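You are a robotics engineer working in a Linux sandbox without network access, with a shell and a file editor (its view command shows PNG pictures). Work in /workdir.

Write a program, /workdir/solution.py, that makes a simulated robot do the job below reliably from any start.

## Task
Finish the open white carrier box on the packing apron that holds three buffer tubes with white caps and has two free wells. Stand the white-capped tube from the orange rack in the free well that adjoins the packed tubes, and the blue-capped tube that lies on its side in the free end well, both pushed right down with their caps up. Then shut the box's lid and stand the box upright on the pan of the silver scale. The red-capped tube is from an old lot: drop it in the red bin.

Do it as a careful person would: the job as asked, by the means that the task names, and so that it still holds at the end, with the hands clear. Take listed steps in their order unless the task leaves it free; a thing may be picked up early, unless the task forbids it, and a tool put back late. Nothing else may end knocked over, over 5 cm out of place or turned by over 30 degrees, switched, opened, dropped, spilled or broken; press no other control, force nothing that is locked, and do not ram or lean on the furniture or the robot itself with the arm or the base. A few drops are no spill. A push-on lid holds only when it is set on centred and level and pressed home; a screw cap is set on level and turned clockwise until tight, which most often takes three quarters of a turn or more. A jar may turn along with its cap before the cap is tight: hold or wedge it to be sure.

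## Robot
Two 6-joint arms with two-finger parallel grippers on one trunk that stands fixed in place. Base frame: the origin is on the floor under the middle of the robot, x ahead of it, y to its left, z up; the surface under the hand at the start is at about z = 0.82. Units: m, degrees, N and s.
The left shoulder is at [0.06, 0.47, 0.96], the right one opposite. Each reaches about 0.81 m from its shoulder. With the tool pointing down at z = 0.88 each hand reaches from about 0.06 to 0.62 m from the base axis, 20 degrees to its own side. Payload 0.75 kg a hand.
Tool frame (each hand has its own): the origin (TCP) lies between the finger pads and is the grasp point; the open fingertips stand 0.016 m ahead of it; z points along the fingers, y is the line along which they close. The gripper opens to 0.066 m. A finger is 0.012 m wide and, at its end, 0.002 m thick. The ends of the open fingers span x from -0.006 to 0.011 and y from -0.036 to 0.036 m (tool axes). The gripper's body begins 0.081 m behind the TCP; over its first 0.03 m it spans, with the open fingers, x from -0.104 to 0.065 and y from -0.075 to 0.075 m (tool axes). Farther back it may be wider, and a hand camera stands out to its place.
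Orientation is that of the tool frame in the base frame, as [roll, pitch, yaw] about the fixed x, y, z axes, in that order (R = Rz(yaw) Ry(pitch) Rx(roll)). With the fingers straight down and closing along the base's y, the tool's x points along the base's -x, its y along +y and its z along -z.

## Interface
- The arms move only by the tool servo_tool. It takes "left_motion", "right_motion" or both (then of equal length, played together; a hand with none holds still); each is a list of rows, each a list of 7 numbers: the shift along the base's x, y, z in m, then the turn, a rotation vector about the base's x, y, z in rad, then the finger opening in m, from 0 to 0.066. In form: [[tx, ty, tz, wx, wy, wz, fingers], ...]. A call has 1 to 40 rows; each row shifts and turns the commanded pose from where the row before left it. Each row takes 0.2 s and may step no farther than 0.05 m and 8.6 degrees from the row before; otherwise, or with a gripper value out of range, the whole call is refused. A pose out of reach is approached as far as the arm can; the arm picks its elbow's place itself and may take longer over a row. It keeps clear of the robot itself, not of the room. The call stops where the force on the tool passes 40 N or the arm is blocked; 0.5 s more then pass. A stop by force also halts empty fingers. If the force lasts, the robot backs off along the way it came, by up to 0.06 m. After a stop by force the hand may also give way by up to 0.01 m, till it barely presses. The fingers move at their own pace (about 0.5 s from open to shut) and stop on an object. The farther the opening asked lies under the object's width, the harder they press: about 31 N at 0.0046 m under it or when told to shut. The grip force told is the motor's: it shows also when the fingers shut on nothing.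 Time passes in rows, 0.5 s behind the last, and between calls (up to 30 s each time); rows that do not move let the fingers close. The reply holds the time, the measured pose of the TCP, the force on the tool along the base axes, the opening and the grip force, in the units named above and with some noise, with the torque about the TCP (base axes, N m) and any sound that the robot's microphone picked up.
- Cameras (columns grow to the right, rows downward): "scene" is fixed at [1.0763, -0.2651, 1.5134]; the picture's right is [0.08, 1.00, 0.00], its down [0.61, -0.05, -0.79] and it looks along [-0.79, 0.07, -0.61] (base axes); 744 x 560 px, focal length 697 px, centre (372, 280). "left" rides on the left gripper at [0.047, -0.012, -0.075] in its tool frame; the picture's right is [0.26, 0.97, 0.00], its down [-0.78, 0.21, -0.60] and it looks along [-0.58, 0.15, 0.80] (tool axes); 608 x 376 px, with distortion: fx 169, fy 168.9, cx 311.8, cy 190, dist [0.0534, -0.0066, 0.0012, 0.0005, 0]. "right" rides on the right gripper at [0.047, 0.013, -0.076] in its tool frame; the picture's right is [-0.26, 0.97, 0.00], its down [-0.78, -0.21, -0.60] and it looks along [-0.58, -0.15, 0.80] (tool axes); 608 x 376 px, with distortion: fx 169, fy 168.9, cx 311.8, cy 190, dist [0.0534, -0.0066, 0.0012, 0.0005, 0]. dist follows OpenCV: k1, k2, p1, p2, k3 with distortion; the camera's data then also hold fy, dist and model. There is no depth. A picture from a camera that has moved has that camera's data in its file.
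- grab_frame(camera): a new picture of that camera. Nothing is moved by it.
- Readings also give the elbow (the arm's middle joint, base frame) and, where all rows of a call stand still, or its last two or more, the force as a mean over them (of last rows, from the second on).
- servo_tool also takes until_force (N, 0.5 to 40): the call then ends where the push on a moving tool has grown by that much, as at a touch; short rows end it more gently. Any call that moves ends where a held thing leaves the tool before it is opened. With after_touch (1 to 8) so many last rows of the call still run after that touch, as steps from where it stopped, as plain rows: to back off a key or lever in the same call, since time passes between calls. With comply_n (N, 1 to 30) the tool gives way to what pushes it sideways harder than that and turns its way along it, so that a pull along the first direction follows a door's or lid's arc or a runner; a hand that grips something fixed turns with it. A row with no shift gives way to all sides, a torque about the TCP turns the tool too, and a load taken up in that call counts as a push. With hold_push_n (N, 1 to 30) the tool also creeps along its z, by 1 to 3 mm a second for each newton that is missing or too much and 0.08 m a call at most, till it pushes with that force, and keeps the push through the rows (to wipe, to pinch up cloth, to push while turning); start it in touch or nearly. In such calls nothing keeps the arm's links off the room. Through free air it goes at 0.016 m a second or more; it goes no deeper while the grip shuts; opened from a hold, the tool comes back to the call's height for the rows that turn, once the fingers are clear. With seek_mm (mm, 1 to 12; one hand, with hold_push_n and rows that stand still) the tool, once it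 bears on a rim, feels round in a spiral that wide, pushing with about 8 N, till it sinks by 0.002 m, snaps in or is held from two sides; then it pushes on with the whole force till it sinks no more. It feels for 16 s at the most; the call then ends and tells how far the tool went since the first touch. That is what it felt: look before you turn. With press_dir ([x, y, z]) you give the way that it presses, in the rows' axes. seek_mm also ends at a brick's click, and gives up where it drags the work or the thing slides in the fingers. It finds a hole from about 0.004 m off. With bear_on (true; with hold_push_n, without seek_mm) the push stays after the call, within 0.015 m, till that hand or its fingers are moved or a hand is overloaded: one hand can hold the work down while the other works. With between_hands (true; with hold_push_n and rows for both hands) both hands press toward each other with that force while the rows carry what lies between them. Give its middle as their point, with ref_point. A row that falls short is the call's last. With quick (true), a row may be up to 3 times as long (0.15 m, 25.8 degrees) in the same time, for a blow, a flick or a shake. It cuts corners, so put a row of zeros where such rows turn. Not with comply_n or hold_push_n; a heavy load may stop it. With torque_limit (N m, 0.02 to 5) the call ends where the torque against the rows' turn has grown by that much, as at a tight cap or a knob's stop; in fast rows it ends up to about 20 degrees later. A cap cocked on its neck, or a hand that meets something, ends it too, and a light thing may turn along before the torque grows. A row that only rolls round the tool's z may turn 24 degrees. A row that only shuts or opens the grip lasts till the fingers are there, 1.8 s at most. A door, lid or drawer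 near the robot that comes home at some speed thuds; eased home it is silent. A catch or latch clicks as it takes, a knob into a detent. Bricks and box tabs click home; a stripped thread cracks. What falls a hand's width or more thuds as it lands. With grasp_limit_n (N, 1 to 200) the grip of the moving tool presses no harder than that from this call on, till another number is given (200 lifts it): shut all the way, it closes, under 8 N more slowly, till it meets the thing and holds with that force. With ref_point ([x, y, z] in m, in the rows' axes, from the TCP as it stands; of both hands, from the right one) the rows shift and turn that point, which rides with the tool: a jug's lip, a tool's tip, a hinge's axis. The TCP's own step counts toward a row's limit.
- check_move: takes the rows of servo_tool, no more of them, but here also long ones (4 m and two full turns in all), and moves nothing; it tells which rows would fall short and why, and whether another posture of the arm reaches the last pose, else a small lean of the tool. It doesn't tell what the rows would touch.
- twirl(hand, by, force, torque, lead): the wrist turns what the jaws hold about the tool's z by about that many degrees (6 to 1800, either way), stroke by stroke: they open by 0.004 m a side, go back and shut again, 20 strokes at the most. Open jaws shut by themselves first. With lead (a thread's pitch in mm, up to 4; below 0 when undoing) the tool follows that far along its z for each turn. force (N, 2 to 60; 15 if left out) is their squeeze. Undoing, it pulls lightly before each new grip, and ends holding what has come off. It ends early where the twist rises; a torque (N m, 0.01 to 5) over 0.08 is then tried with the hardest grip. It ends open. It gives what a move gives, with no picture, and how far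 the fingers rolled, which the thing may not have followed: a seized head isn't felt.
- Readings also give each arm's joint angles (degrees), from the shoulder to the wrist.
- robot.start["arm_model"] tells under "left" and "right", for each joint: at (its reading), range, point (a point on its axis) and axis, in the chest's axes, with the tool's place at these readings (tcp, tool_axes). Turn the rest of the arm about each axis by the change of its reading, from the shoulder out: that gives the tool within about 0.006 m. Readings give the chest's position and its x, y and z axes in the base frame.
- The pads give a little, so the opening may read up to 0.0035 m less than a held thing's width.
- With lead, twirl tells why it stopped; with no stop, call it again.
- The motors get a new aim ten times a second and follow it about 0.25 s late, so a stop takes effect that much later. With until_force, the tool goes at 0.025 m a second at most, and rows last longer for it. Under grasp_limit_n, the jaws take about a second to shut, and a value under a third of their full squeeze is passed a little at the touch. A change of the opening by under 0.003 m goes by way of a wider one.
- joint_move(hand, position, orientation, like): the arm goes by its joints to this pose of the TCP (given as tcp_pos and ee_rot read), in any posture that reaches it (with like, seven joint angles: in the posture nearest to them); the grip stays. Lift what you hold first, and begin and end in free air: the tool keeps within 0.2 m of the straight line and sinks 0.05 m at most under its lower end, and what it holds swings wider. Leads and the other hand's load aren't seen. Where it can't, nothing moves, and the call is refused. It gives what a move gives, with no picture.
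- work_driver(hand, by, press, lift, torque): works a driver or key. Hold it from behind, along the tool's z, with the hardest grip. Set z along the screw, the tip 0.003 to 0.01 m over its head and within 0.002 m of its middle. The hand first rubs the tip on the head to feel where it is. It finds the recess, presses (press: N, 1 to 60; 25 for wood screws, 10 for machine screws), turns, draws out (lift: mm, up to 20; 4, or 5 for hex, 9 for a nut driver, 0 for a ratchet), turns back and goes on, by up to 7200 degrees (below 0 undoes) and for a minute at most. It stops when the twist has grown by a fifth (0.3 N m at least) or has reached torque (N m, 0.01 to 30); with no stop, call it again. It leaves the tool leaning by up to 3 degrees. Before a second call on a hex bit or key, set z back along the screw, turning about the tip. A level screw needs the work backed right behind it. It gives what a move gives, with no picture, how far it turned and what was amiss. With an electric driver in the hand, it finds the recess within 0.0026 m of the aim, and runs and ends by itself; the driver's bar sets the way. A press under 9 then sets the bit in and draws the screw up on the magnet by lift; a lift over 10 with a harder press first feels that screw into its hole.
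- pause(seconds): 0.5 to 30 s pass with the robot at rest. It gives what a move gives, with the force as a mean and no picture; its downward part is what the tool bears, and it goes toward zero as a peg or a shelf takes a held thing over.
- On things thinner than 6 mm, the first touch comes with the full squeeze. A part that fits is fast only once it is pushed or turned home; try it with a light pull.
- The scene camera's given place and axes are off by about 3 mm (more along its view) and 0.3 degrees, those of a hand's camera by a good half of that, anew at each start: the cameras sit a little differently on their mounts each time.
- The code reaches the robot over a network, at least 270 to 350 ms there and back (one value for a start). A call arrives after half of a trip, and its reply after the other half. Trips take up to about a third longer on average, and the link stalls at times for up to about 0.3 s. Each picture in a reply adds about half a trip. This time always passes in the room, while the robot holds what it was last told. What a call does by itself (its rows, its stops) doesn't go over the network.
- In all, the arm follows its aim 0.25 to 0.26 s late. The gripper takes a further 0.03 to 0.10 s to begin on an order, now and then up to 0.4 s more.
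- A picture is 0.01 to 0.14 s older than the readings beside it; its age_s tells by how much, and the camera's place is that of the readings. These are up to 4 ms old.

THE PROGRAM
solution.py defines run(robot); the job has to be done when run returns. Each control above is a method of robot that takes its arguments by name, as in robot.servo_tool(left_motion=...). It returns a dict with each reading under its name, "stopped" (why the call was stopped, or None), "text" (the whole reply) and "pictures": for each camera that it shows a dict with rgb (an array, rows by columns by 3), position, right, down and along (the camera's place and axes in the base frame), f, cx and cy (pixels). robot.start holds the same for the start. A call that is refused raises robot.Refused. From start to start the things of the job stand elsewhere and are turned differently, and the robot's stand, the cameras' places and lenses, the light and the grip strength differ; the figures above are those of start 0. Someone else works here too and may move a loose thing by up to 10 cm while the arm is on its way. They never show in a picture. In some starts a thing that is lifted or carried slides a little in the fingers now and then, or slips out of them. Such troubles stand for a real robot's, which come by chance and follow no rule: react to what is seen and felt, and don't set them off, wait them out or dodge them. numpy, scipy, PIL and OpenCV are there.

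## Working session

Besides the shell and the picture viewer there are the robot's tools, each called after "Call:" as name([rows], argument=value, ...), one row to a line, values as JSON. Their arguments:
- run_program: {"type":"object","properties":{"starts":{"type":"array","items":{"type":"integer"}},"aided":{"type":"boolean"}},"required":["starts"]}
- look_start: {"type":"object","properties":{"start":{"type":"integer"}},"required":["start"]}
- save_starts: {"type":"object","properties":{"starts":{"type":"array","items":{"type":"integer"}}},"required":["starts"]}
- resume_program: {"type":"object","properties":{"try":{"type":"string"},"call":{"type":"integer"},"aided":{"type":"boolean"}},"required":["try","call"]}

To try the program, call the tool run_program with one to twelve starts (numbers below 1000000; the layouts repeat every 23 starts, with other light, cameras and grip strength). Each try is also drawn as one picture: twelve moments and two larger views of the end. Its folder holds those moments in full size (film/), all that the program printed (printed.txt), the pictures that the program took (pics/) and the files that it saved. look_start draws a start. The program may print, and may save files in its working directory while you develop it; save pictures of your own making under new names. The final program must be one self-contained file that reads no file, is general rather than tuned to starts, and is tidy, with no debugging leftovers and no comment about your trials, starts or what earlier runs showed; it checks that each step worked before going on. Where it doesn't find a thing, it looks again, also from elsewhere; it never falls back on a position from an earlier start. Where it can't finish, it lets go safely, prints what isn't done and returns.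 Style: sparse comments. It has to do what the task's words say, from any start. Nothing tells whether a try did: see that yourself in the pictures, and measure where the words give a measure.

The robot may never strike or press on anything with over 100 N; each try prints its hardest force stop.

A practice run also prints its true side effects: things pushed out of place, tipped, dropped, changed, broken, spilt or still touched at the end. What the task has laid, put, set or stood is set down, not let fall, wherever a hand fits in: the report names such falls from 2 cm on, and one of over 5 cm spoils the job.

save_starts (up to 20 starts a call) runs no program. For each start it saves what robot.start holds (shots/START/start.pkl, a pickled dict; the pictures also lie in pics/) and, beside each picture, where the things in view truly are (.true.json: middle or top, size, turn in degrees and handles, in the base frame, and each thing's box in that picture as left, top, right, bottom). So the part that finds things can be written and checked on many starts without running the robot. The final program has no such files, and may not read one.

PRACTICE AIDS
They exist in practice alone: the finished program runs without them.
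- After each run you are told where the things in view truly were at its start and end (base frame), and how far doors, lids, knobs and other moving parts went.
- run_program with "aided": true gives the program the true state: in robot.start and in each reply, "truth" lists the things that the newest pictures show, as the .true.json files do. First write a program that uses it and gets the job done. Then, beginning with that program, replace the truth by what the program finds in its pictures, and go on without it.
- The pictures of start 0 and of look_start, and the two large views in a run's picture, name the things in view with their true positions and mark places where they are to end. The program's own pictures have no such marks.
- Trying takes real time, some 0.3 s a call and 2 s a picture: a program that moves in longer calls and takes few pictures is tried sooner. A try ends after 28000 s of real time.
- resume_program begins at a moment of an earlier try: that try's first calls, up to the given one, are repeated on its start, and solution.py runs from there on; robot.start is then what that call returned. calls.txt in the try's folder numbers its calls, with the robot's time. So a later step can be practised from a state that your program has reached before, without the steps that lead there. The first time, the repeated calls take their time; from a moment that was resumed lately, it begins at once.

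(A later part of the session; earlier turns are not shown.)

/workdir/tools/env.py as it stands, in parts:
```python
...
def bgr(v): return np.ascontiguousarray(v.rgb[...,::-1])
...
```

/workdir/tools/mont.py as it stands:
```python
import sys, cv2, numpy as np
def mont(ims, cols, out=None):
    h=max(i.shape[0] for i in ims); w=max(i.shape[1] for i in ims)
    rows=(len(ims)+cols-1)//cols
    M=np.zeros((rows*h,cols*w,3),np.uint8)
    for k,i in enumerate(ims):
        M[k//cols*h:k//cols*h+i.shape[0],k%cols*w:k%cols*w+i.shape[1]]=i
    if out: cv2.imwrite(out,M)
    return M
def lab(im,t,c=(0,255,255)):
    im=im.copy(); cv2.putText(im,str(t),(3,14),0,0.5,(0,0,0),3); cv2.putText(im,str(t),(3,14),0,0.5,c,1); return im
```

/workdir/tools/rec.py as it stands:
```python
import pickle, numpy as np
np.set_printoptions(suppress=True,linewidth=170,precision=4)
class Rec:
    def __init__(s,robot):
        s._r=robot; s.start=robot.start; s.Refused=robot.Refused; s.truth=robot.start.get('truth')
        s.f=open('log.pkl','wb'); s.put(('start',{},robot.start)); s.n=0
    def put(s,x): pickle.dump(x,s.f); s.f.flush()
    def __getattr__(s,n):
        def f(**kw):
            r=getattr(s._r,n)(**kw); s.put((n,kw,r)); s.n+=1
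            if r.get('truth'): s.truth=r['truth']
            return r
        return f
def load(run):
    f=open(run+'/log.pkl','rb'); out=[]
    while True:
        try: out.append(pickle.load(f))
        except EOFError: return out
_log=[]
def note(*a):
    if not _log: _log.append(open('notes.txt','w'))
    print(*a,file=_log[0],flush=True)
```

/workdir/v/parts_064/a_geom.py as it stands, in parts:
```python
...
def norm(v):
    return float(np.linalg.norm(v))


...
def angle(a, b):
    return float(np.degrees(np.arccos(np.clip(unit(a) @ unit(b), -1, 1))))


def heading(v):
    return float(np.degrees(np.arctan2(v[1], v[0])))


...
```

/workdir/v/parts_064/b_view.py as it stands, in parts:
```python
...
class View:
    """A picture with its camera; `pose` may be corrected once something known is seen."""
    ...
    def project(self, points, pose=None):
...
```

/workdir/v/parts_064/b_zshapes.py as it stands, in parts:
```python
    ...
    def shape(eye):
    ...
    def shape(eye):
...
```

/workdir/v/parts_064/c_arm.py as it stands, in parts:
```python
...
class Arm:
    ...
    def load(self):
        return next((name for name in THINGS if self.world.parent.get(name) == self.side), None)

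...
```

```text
truly, at the start (base frame, m): packed small tube middle [0.636, -0.062, 0.846], turned -90.0 degrees; fourth well of the carrier box in dial pocket 3 top [0.4, 0.115, 0.822], turned -90.0 degrees; loose small tube middle [0.433, -0.023, 0.826], turned 0.0 degrees; last well of the carrier box in dial pocket 3 top [0.4, 0.1, 0.822], turned -90.0 degrees; box lid middle [0.417, 0.13, 0.883], turned to 120.0 degrees (shut 0.0, open 115.0); carrier box middle [0.4, 0.13, 0.845], turned -90.0 degrees; check scale pan top [0.368, -0.13, 0.838], turned -90.0 degrees; red-capped old-lot tube middle [0.53, -0.281, 0.83], turned -101.0 degrees; reject bin middle [0.298, -0.388, 0.855], turned -175.0 degrees; check scale tare button middle [0.292, -0.175, 0.839], slid to -0.0 (shut 0.0, open 0.002); check scale middle [0.35, -0.13, 0.829], turned -90.0 degrees; packed small tube middle [0.4, 0.13, 0.845], turned -16.0 degrees; packed small tube middle [0.4, 0.145, 0.845], turned -53.0 degrees; packed small tube middle [0.4, 0.16, 0.845], turned -90.0 degrees; steel tray middle [0.535, -0.285, 0.828], turned -95.0 degrees; box lid middle [0.567, 0.05, 0.889], turned to 120.0 degrees (shut 0.0, open 115.0)
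truly, at the end (base frame, m): fourth well of the carrier box in dial pocket 3 top [0.369, -0.148, 0.84], turned -80.0 degrees; last well of the carrier box in dial pocket 3 top [0.371, -0.163, 0.84], turned -80.0 degrees; box lid middle [0.364, -0.133, 0.889], turned to -0.0 degrees (shut 0.0, open 115.0); carrier box middle [0.366, -0.133, 0.863], turned -80.0 degrees; check scale pan top [0.368, -0.13, 0.838], turned -90.0 degrees; red-capped old-lot tube middle [0.326, -0.378, 0.83], turned 14.0 degrees; reject bin middle [0.298, -0.388, 0.855], turned -175.0 degrees; print button middle [0.513, -0.515, 0.9], slid to -0.0 (shut 0.0, open 0.004); check scale tare button middle [0.292, -0.175, 0.839], slid to -0.0 (shut 0.0, open 0.002); label printer middle [0.551, -0.485, 0.857], turned -90.0 degrees; printer lid middle [0.591, -0.485, 0.902], turned to -0.0 degrees (shut 0.0, open 105.0)
truly, parts that move: box lid turns from 0 (shut) to 115 (open) degrees: 120 at the start, 120 to 120 on the way, 120 at the end; check scale tare button slides from 0 (shut) to 2 (open) mm: -0 at the start, -0 to -0 on the way, -0 at the end; box lid turns from 0 (shut) to 115 (open) degrees: 120 at the start, 120 to 120 on the way, 120 at the end; print button slides from 0 (shut) to 4 (open) mm: -0 at the start, -0 to -0 on the way, -0 at the end; box lid turns from 0 (shut) to 115 (open) degrees: 120 at the start, -0 to 120.1 on the way, -0 at the end; check button slides from 0 (shut) to 4 (open) mm: -0 at the start, -0 to -0 on the way, -0 at the end; emergency stop button slides from 0 (shut) to 7 (open) mm: 0 at the start, 0 to 0 on the way, 0 at the end; printer lid turns from 0 (shut) to 105 (open) degrees: -0 at the start, -0 to -0 on the way, -0 at the end

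start 388: the program ran to its end; ended at 585 s after 250 calls; force stops 0; side effects: none; picture: runs/064_start388/film.png
truly, at the start (base frame, m): packed small tube middle [0.636, 0.138, 0.846], turned -90.0 degrees; fourth well of the carrier box in dial pocket 3 top [0.4, 0.315, 0.822], turned -90.0 degrees; loose small tube middle [0.433, 0.177, 0.826], turned 0.0 degrees; last well of the carrier box in dial pocket 3 top [0.4, 0.3, 0.822], turned -90.0 degrees; box lid middle [0.417, 0.33, 0.883], turned to 120.0 degrees (shut 0.0, open 115.0); carrier box middle [0.4, 0.33, 0.845], turned -90.0 degrees; check scale pan top [0.368, 0.07, 0.838], turned -90.0 degrees; red-capped old-lot tube middle [0.53, -0.081, 0.83], turned -101.0 degrees; reject bin middle [0.303, -0.179, 0.855], turned 35.0 degrees; packed small tube middle [0.4, 0.33, 0.845], turned -16.0 degrees; check scale tare button middle [0.292, 0.025, 0.839], slid to -0.0 (shut 0.0, open 0.002); packed small tube middle [0.4, 0.345, 0.845], turned -53.0 degrees; packed small tube middle [0.4, 0.36, 0.845], turned -90.0 degrees; check scale middle [0.35, 0.07, 0.829], turned -90.0 degrees; box lid middle [0.567, 0.25, 0.889], turned to 120.0 degrees (shut 0.0, open 115.0); carrier box middle [0.55, 0.25, 0.851], turned -90.0 degrees
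truly, at the end (base frame, m): fourth well of the carrier box in dial pocket 3 top [0.367, 0.055, 0.84], turned -90.0 degrees; last well of the carrier box in dial pocket 3 top [0.367, 0.04, 0.84], turned -90.0 degrees; box lid middle [0.365, 0.07, 0.889], turned to -0.0 degrees (shut 0.0, open 115.0); carrier box middle [0.367, 0.07, 0.863], turned -90.0 degrees; check scale pan top [0.368, 0.07, 0.838], turned -90.0 degrees; red-capped old-lot tube middle [0.28, -0.146, 0.83], turned 33.0 degrees; reject bin middle [0.303, -0.179, 0.855], turned 35.0 degrees; shipping carton left flap middle [0.462, -0.719, 0.904], turned to 7.0 degrees (shut -90.0, open 60.0); print button middle [0.513, -0.315, 0.9], slid to -0.0 (shut 0.0, open 0.004); shipping carton front flap middle [0.415, -0.797, 0.909], turned to 6.0 degrees (shut -90.0, open 60.0); check button middle [0.546, 0.649, 0.895], slid to -0.0 (shut 0.0, open 0.004); label printer cord middle [0.546, -0.422, 0.831]; label printer plug middle [0.602, -0.477, 0.872], turned -90.0 degrees
truly, parts that move: box lid turns from 0 (shut) to 115 (open) degrees: 120 at the start, 120 to 120 on the way, 120 at the end; check scale tare button slides from 0 (shut) to 2 (open) mm: -0 at the start, -0 to -0 on the way, -0 at the end; box lid turns from 0 (shut) to 115 (open) degrees: 120 at the start, 120 to 120 on the way, 120 at the end; box lid turns from 0 (shut) to 115 (open) degrees: 120 at the start, -0 to 120.1 on the way, -0 at the end; print button slides from 0 (shut) to 4 (open) mm: -0 at the start, -0 to -0 on the way, -0 at the end; check button slides from 0 (shut) to 4 (open) mm: -0 at the start, -0 to -0 on the way, -0 at the end; top drawer slides from 0 (shut) to 340 (open) mm: 0 at the start, 0 to 0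 on the way, 0 at the end; box lid turns from 0 (shut) to 115 (open) degrees: 120 at the start, 120 to 120 on the way, 120 at the end
```

```bash
cd /workdir; cat runs/064*/printed.txt | head; sed -n '1,4p;26,30p' runs/064_start176/calls.txt | cut -c1-260; ls runs/064_start176/film; cat runs/064_start176/pics/$(ls runs/064_start176/pics | grep json | sed -n 8p) | tr -d ' \n' | cut -c1-600
```

```text
1 12.5 s servo_tool
2 15.1 s servo_tool
3 15.4 s grab_frame
4 21.9 s servo_tool
26 76.4 s grab_frame
27 76.9 s grab_frame
28 80.7 s servo_tool
29 80.9 s grab_frame
30 81.4 s grab_frame
00_0s.png
01_37s.png
02_62s.png
03_94s.png
04_125s.png
05_148s.png
06_171s.png
07_216s.png
08_267s.png
09_328s.png
10_377s.png
11_425s.png
{"position":[0.5595,-0.137,0.9019],"right":[-0.6297,0.7395,0.2378],"down":[0.1489,-0.1856,0.9713],"along":[0.7625,0.647,0.0068],"f":169.0,"cx":311.8,"cy":190.0,"fy":168.9,"dist":[0.0534,-0.0066,0.0012,0.0005,0],"model":"radial","age_s":0.039}
```

```bash
cd /workdir; cat > t24.py <<'E'
exec(open('tools/env.py').read())
BY={176:.13,177:.13,178:.08,179:.13,180:.08,182:.13,183:.08,184:.08,185:.08,186:.03,187:.13,388:.33}
A=[];B=[];C=[]
for i,by in BY.items():
    d=f'runs/064_start{i}'; top=np.array([.4,by,.865]); seat=[];lid=[]; sc=[]
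    for f in sorted(glob.glob(d+'/pics/*.json')):
        if 'true' in f: continue
        if 'scene' in f: sc.append(f); continue
        j=json.load(open(f)); s=top-j['position']; dip=np.degrees(np.arcsin(-s[2]/norm(s)))
        if .125<norm(s)<.175 and abs(heading(s))<42 and angle(s,j['along'])<30:
            if 50<dip<72: seat.append(f)
            if 22<dip<45: lid.append(f)
    def crop(f,at,half):
        j=json.load(open(f)); j['rgb']=cv2.imread(f[:-4]+'png')[...,::-1]; v=View(j); c=v.project(at); k=110/half
        return lab(cv2.warpAffine(bgr(v),np.array([[-k,0,110+k*c[0]],[0,-k,90+k*c[1]]]),(220,180),flags=cv2.INTER_CUBIC),'%d %s'%(i,f.split('/')[-1][:5]))
    l=lid[-1]; s=[f for f in seat if f<l][-1]
    A.append(crop(s,top,70)); B.append(crop(l,top-.015*Z,75))
    fl=sorted(glob.glob(d+'/film/*.png')); a,b=cv2.imread(fl[0]),cv2.imread(fl[-1])
    C.append(lab(cv2.resize(np.clip(128+2*(b.astype(int)-a),0,255).astype(np.uint8)[a.shape[0]*2//5:],(400,180),interpolation=cv2.INTER_AREA),i))
    print(i,[f.split('/')[-1][:3] for f in sc])
mont(A[:6]+B[:6]+A[6:]+B[6:],6,'v/a.png'); mont(C,3,'v/b.png')
E
OMP_NUM_THREADS=1 python t24.py
```

```text
176 ['000', '069', '080', '189', '197', '217']Traceback (most recent call last):
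  File "/workdir/t24.py", line 16, in <module>
    l=lid[-1]; s=[f for f in seat if f<l][-1]
      ~~~^^^^
IndexError: list index out of range
```

View /workdir/v/a.png

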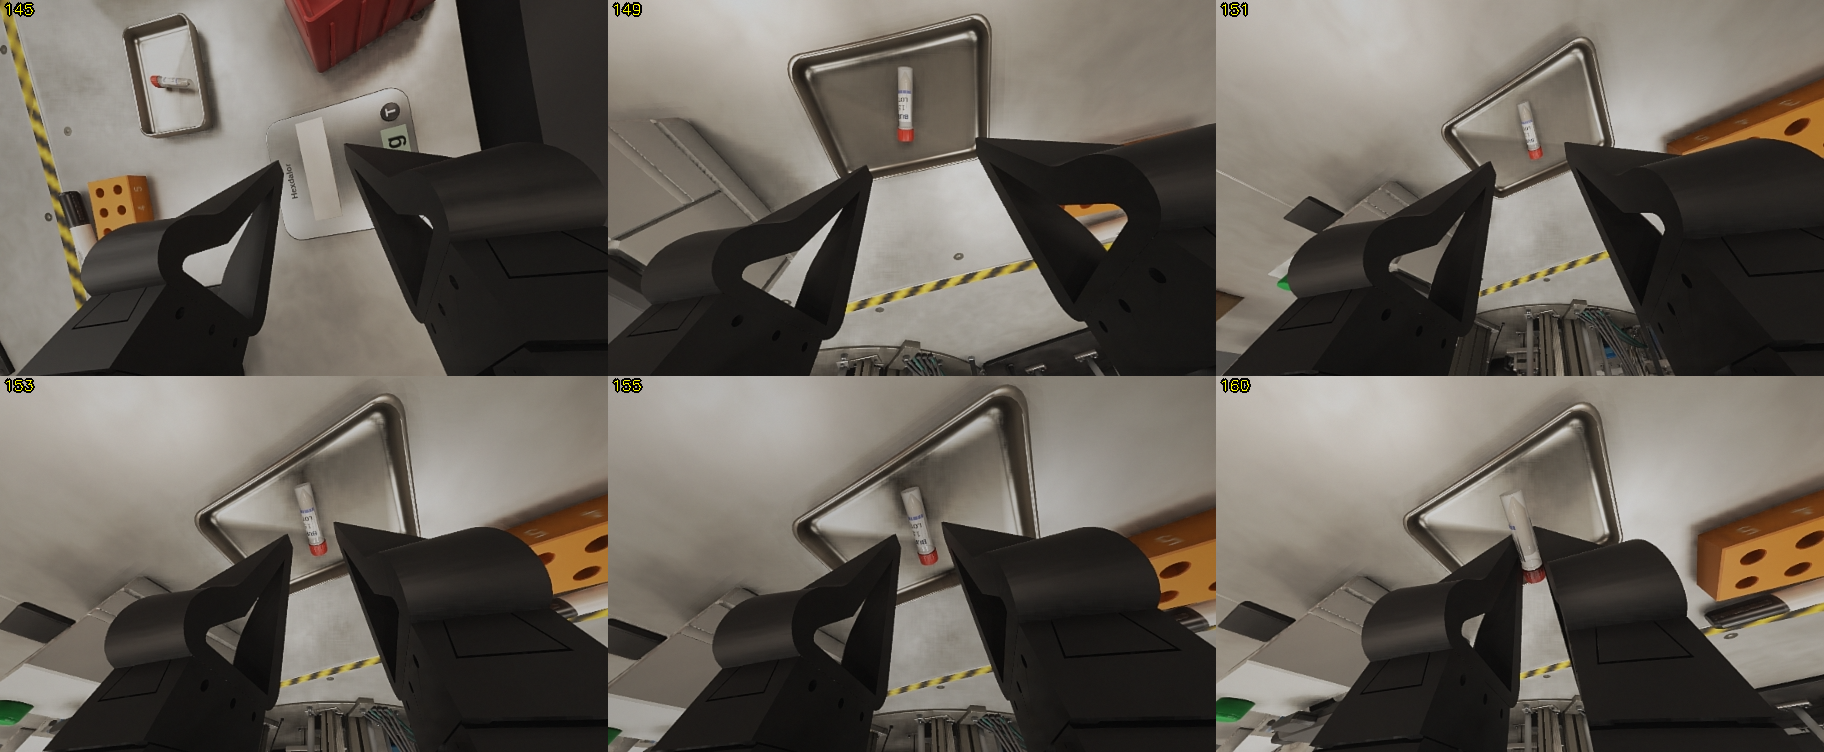

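View /workdir/v/b.png

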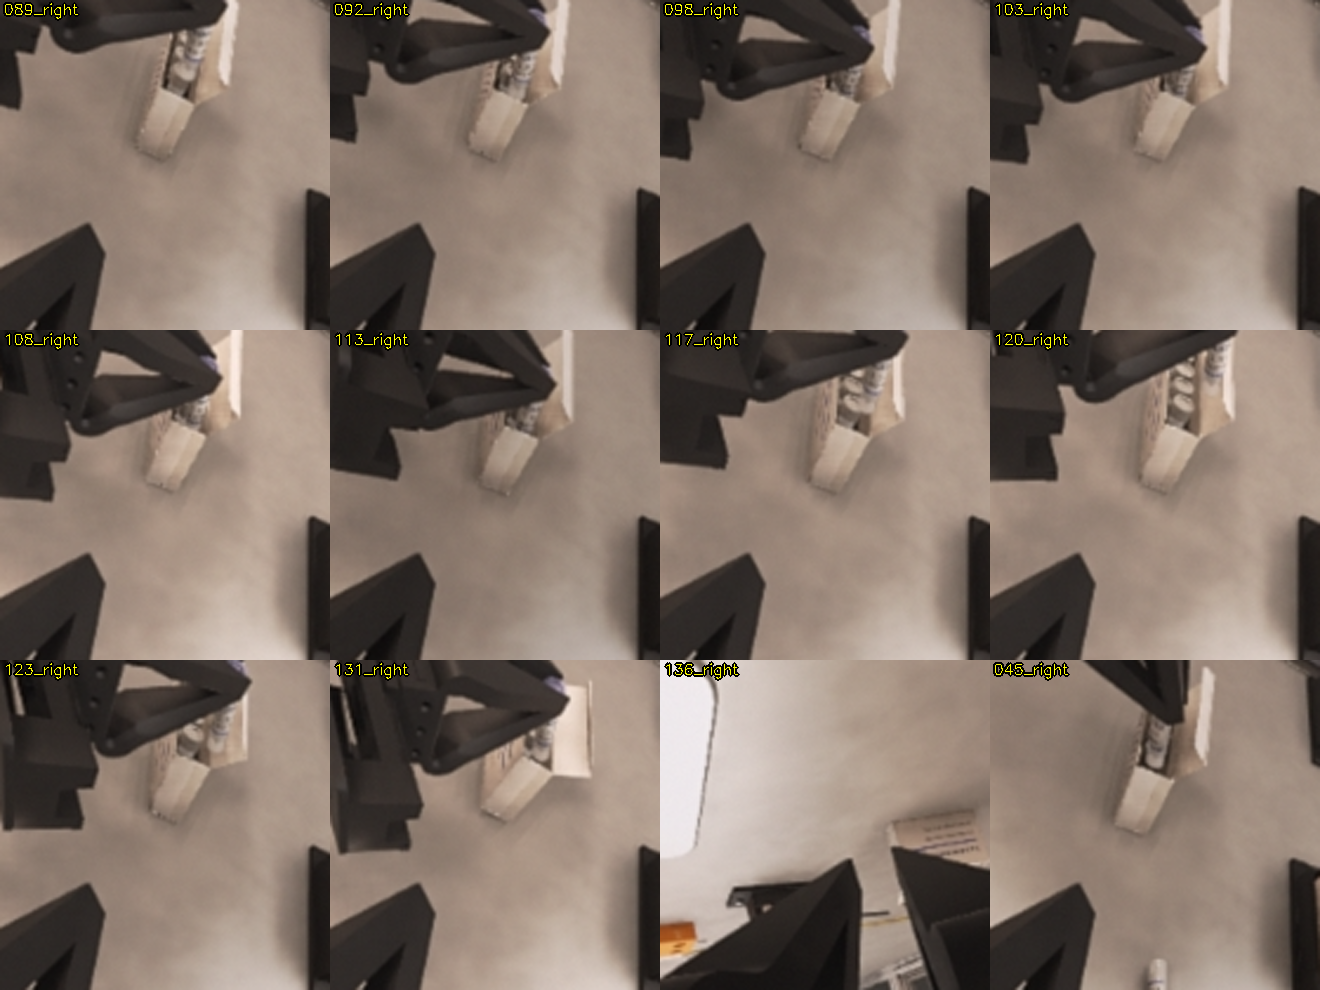

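```bash
cd /workdir; rm v/a.png v/b.png; sed -i 's/if .125<norm(s)<.175 and abs(heading(s))<42 and angle(s,j\[.along.\])<30/if .11<norm(s)<.2 and abs(heading(s))<55 and angle(s,j["along"])<45 and j["down"][2]>0/; s/if 22<dip<45/if 15<dip<48/' t24.py; OMP_NUM_THREADS=1 python t24.py; ls v/a.png v/b.png
```

```text
176 ['000', '069', '080', '189', '197', '217']
177 ['000', '008', '078', '213', '220', '238']
178 ['000', '073', '180', '187', '207']
179 ['000', '071', '081', '183', '191', '208']
180 ['000', '069', '174', '181', '198']
182 ['000', '075', '191', '199', '218']
183 ['000', '070', '176', '183', '200']
184 ['000', '074', '181', '188', '207']
185 ['000', '072', '177', '184', '201']
186 ['000', '087', '197', '204', '221']
187 ['000', '079', '187', '195', '215']
388 ['000', '107', '257', '264', '284']
v/a.png
v/b.png
```

View /workdir/v/a.png

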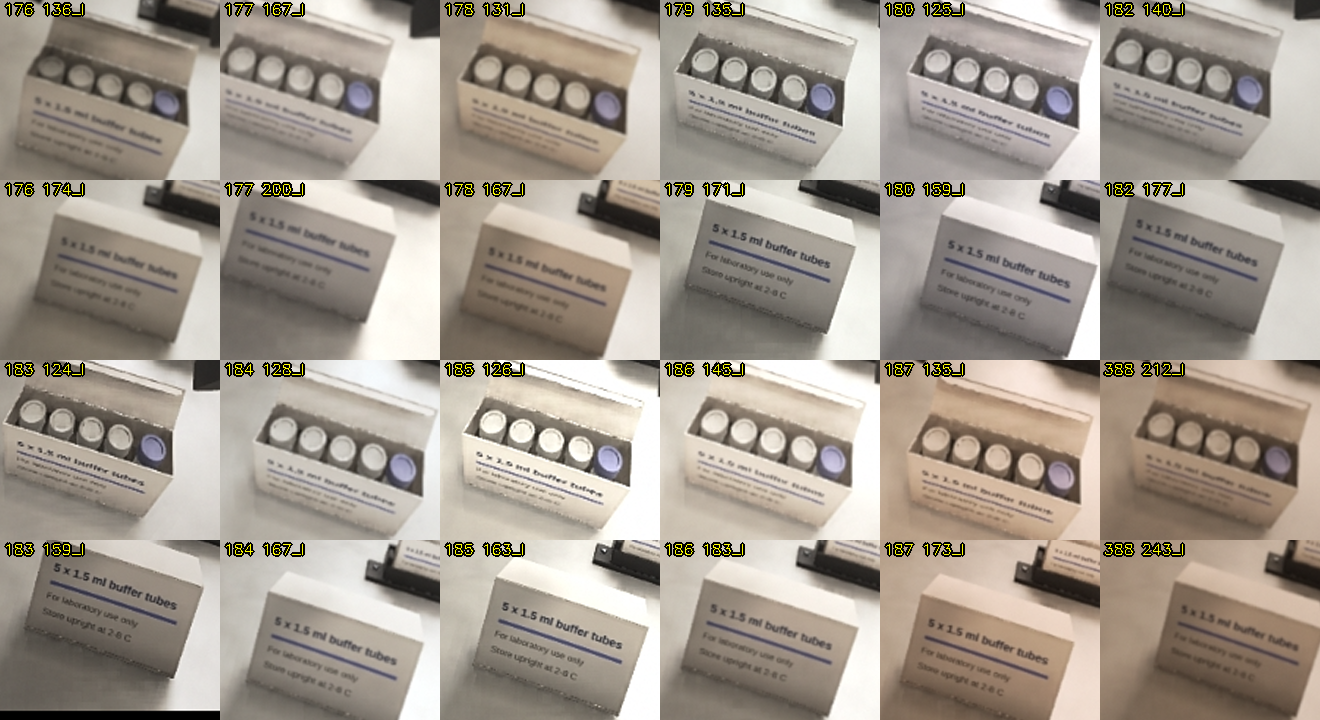

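View /workdir/v/b.png

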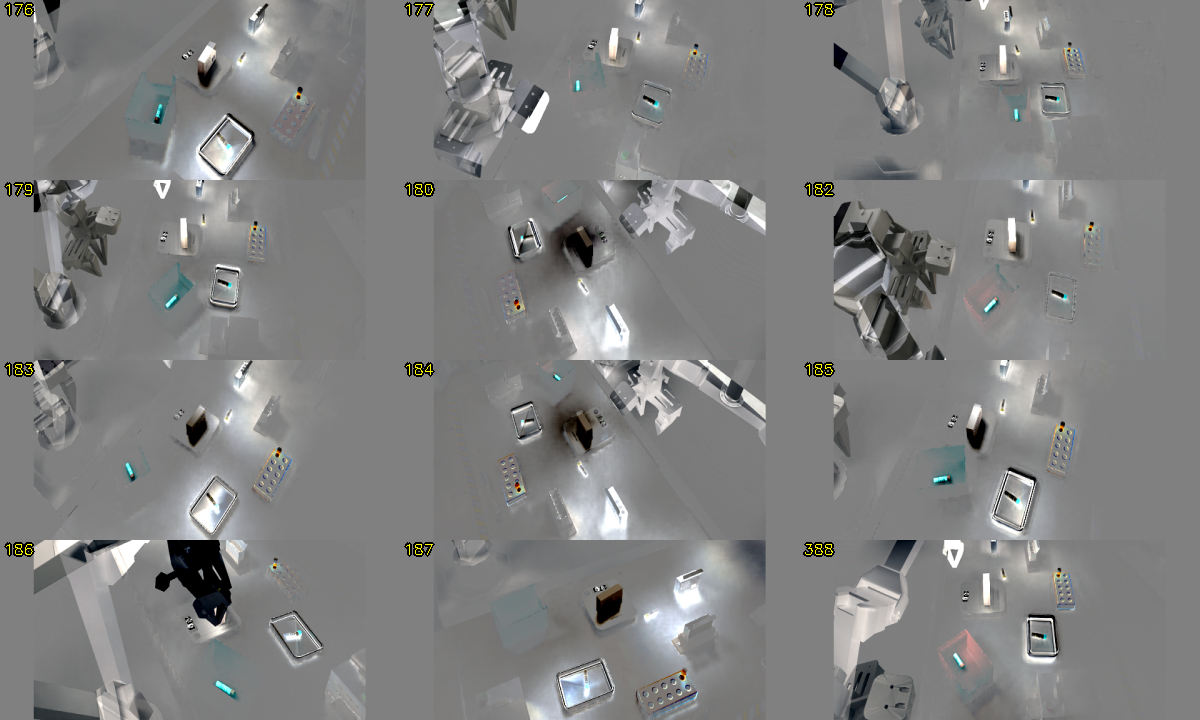

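```bash
cd /workdir; cmp solution.py v/sol_064.py && echo same; wc -l solution.py; ls; ls tools parts; ls -d tries/* 2>/dev/null | tail -15
```

```text
same
1936 solution.py
build.sh
exp0.py
exp1.py
exp2.py
exp3.py
exp4.py
exp_bump.py
exp_drop.py
exp_fold.py
exp_glare.py
exp_ins.py
exp_near.py
exp_pack.py
exp_res.py
exp_tangle.py
parts
pics
runs
shots
solution.py
start0
t.py
t10.py
t11.py
t12.py
t13.py
t14.py
t15.py
t16.py
t17.py
t18.py
t19.py
t2.py
t20.py
t21.py
t22.py
t23.py
t24.py
t3.py
t4.py
t5.py
t6.py
t7.py
t8.py
t9.py
tools
v
parts:
a_geom.py
b_view.py
b_zfit.py
b_zshapes.py
c_arm.py
d_world.py
e_rig.py
f_find.py
g_job.py

tools:
__pycache__
alt.py
dead.py
dead2.py
dead3.py
dev.py
dry.py
ed.py
env.py
err0.py
final.py
fitplay.py
hu.py
mont.py
n.sh
nominal.py
rec.py
replay.py
s.sh
sim.py
sweep.py
tab.py
tr.py
tracing.py
```

```bash
cd /workdir; ls runs | tail -30; for d in runs/064*; do echo $d; ls $d | head -20; break; done; cat tools/s.sh
```

```text
062_start169
062_start500
062_start502
062_start504
062_start509
062_start510
063_start519
063_start522
063_start523
063_start527
063_start531
063_start533
063_start537
063_start541
063_start547
063_start571
063_start593
063_start619
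064_start176
064_start177
064_start178
064_start179
064_start180
064_start182
064_start183
064_start184
064_start185
064_start186
064_start187
064_start388
runs/064_start176
calls.txt
film
film.png
pics
printed.txt
solution.py
#!/bin/bash
# one-line-per-event summary of runs
for d in runs/$1*; do echo "== ${d#runs/}: $(grep -a "TROUBLE\|FAILED\|STOPPED\|^IN \|SEATED\|^LID\|pressed\|^held" $d/notes.txt | sed 's/ \[(.*//; s/^held \[[^]]*\] \(..\).*/h\1/; s/^pressed \[[^ ]* [^ ]* \([^]]*\)\].*/p\1/; s/IN after /in/; s/SEATED /S/; s/IN BIN \([0-9]*\).*/bin\1/' | cut -c1-90 | paste -sd';')"; done
```

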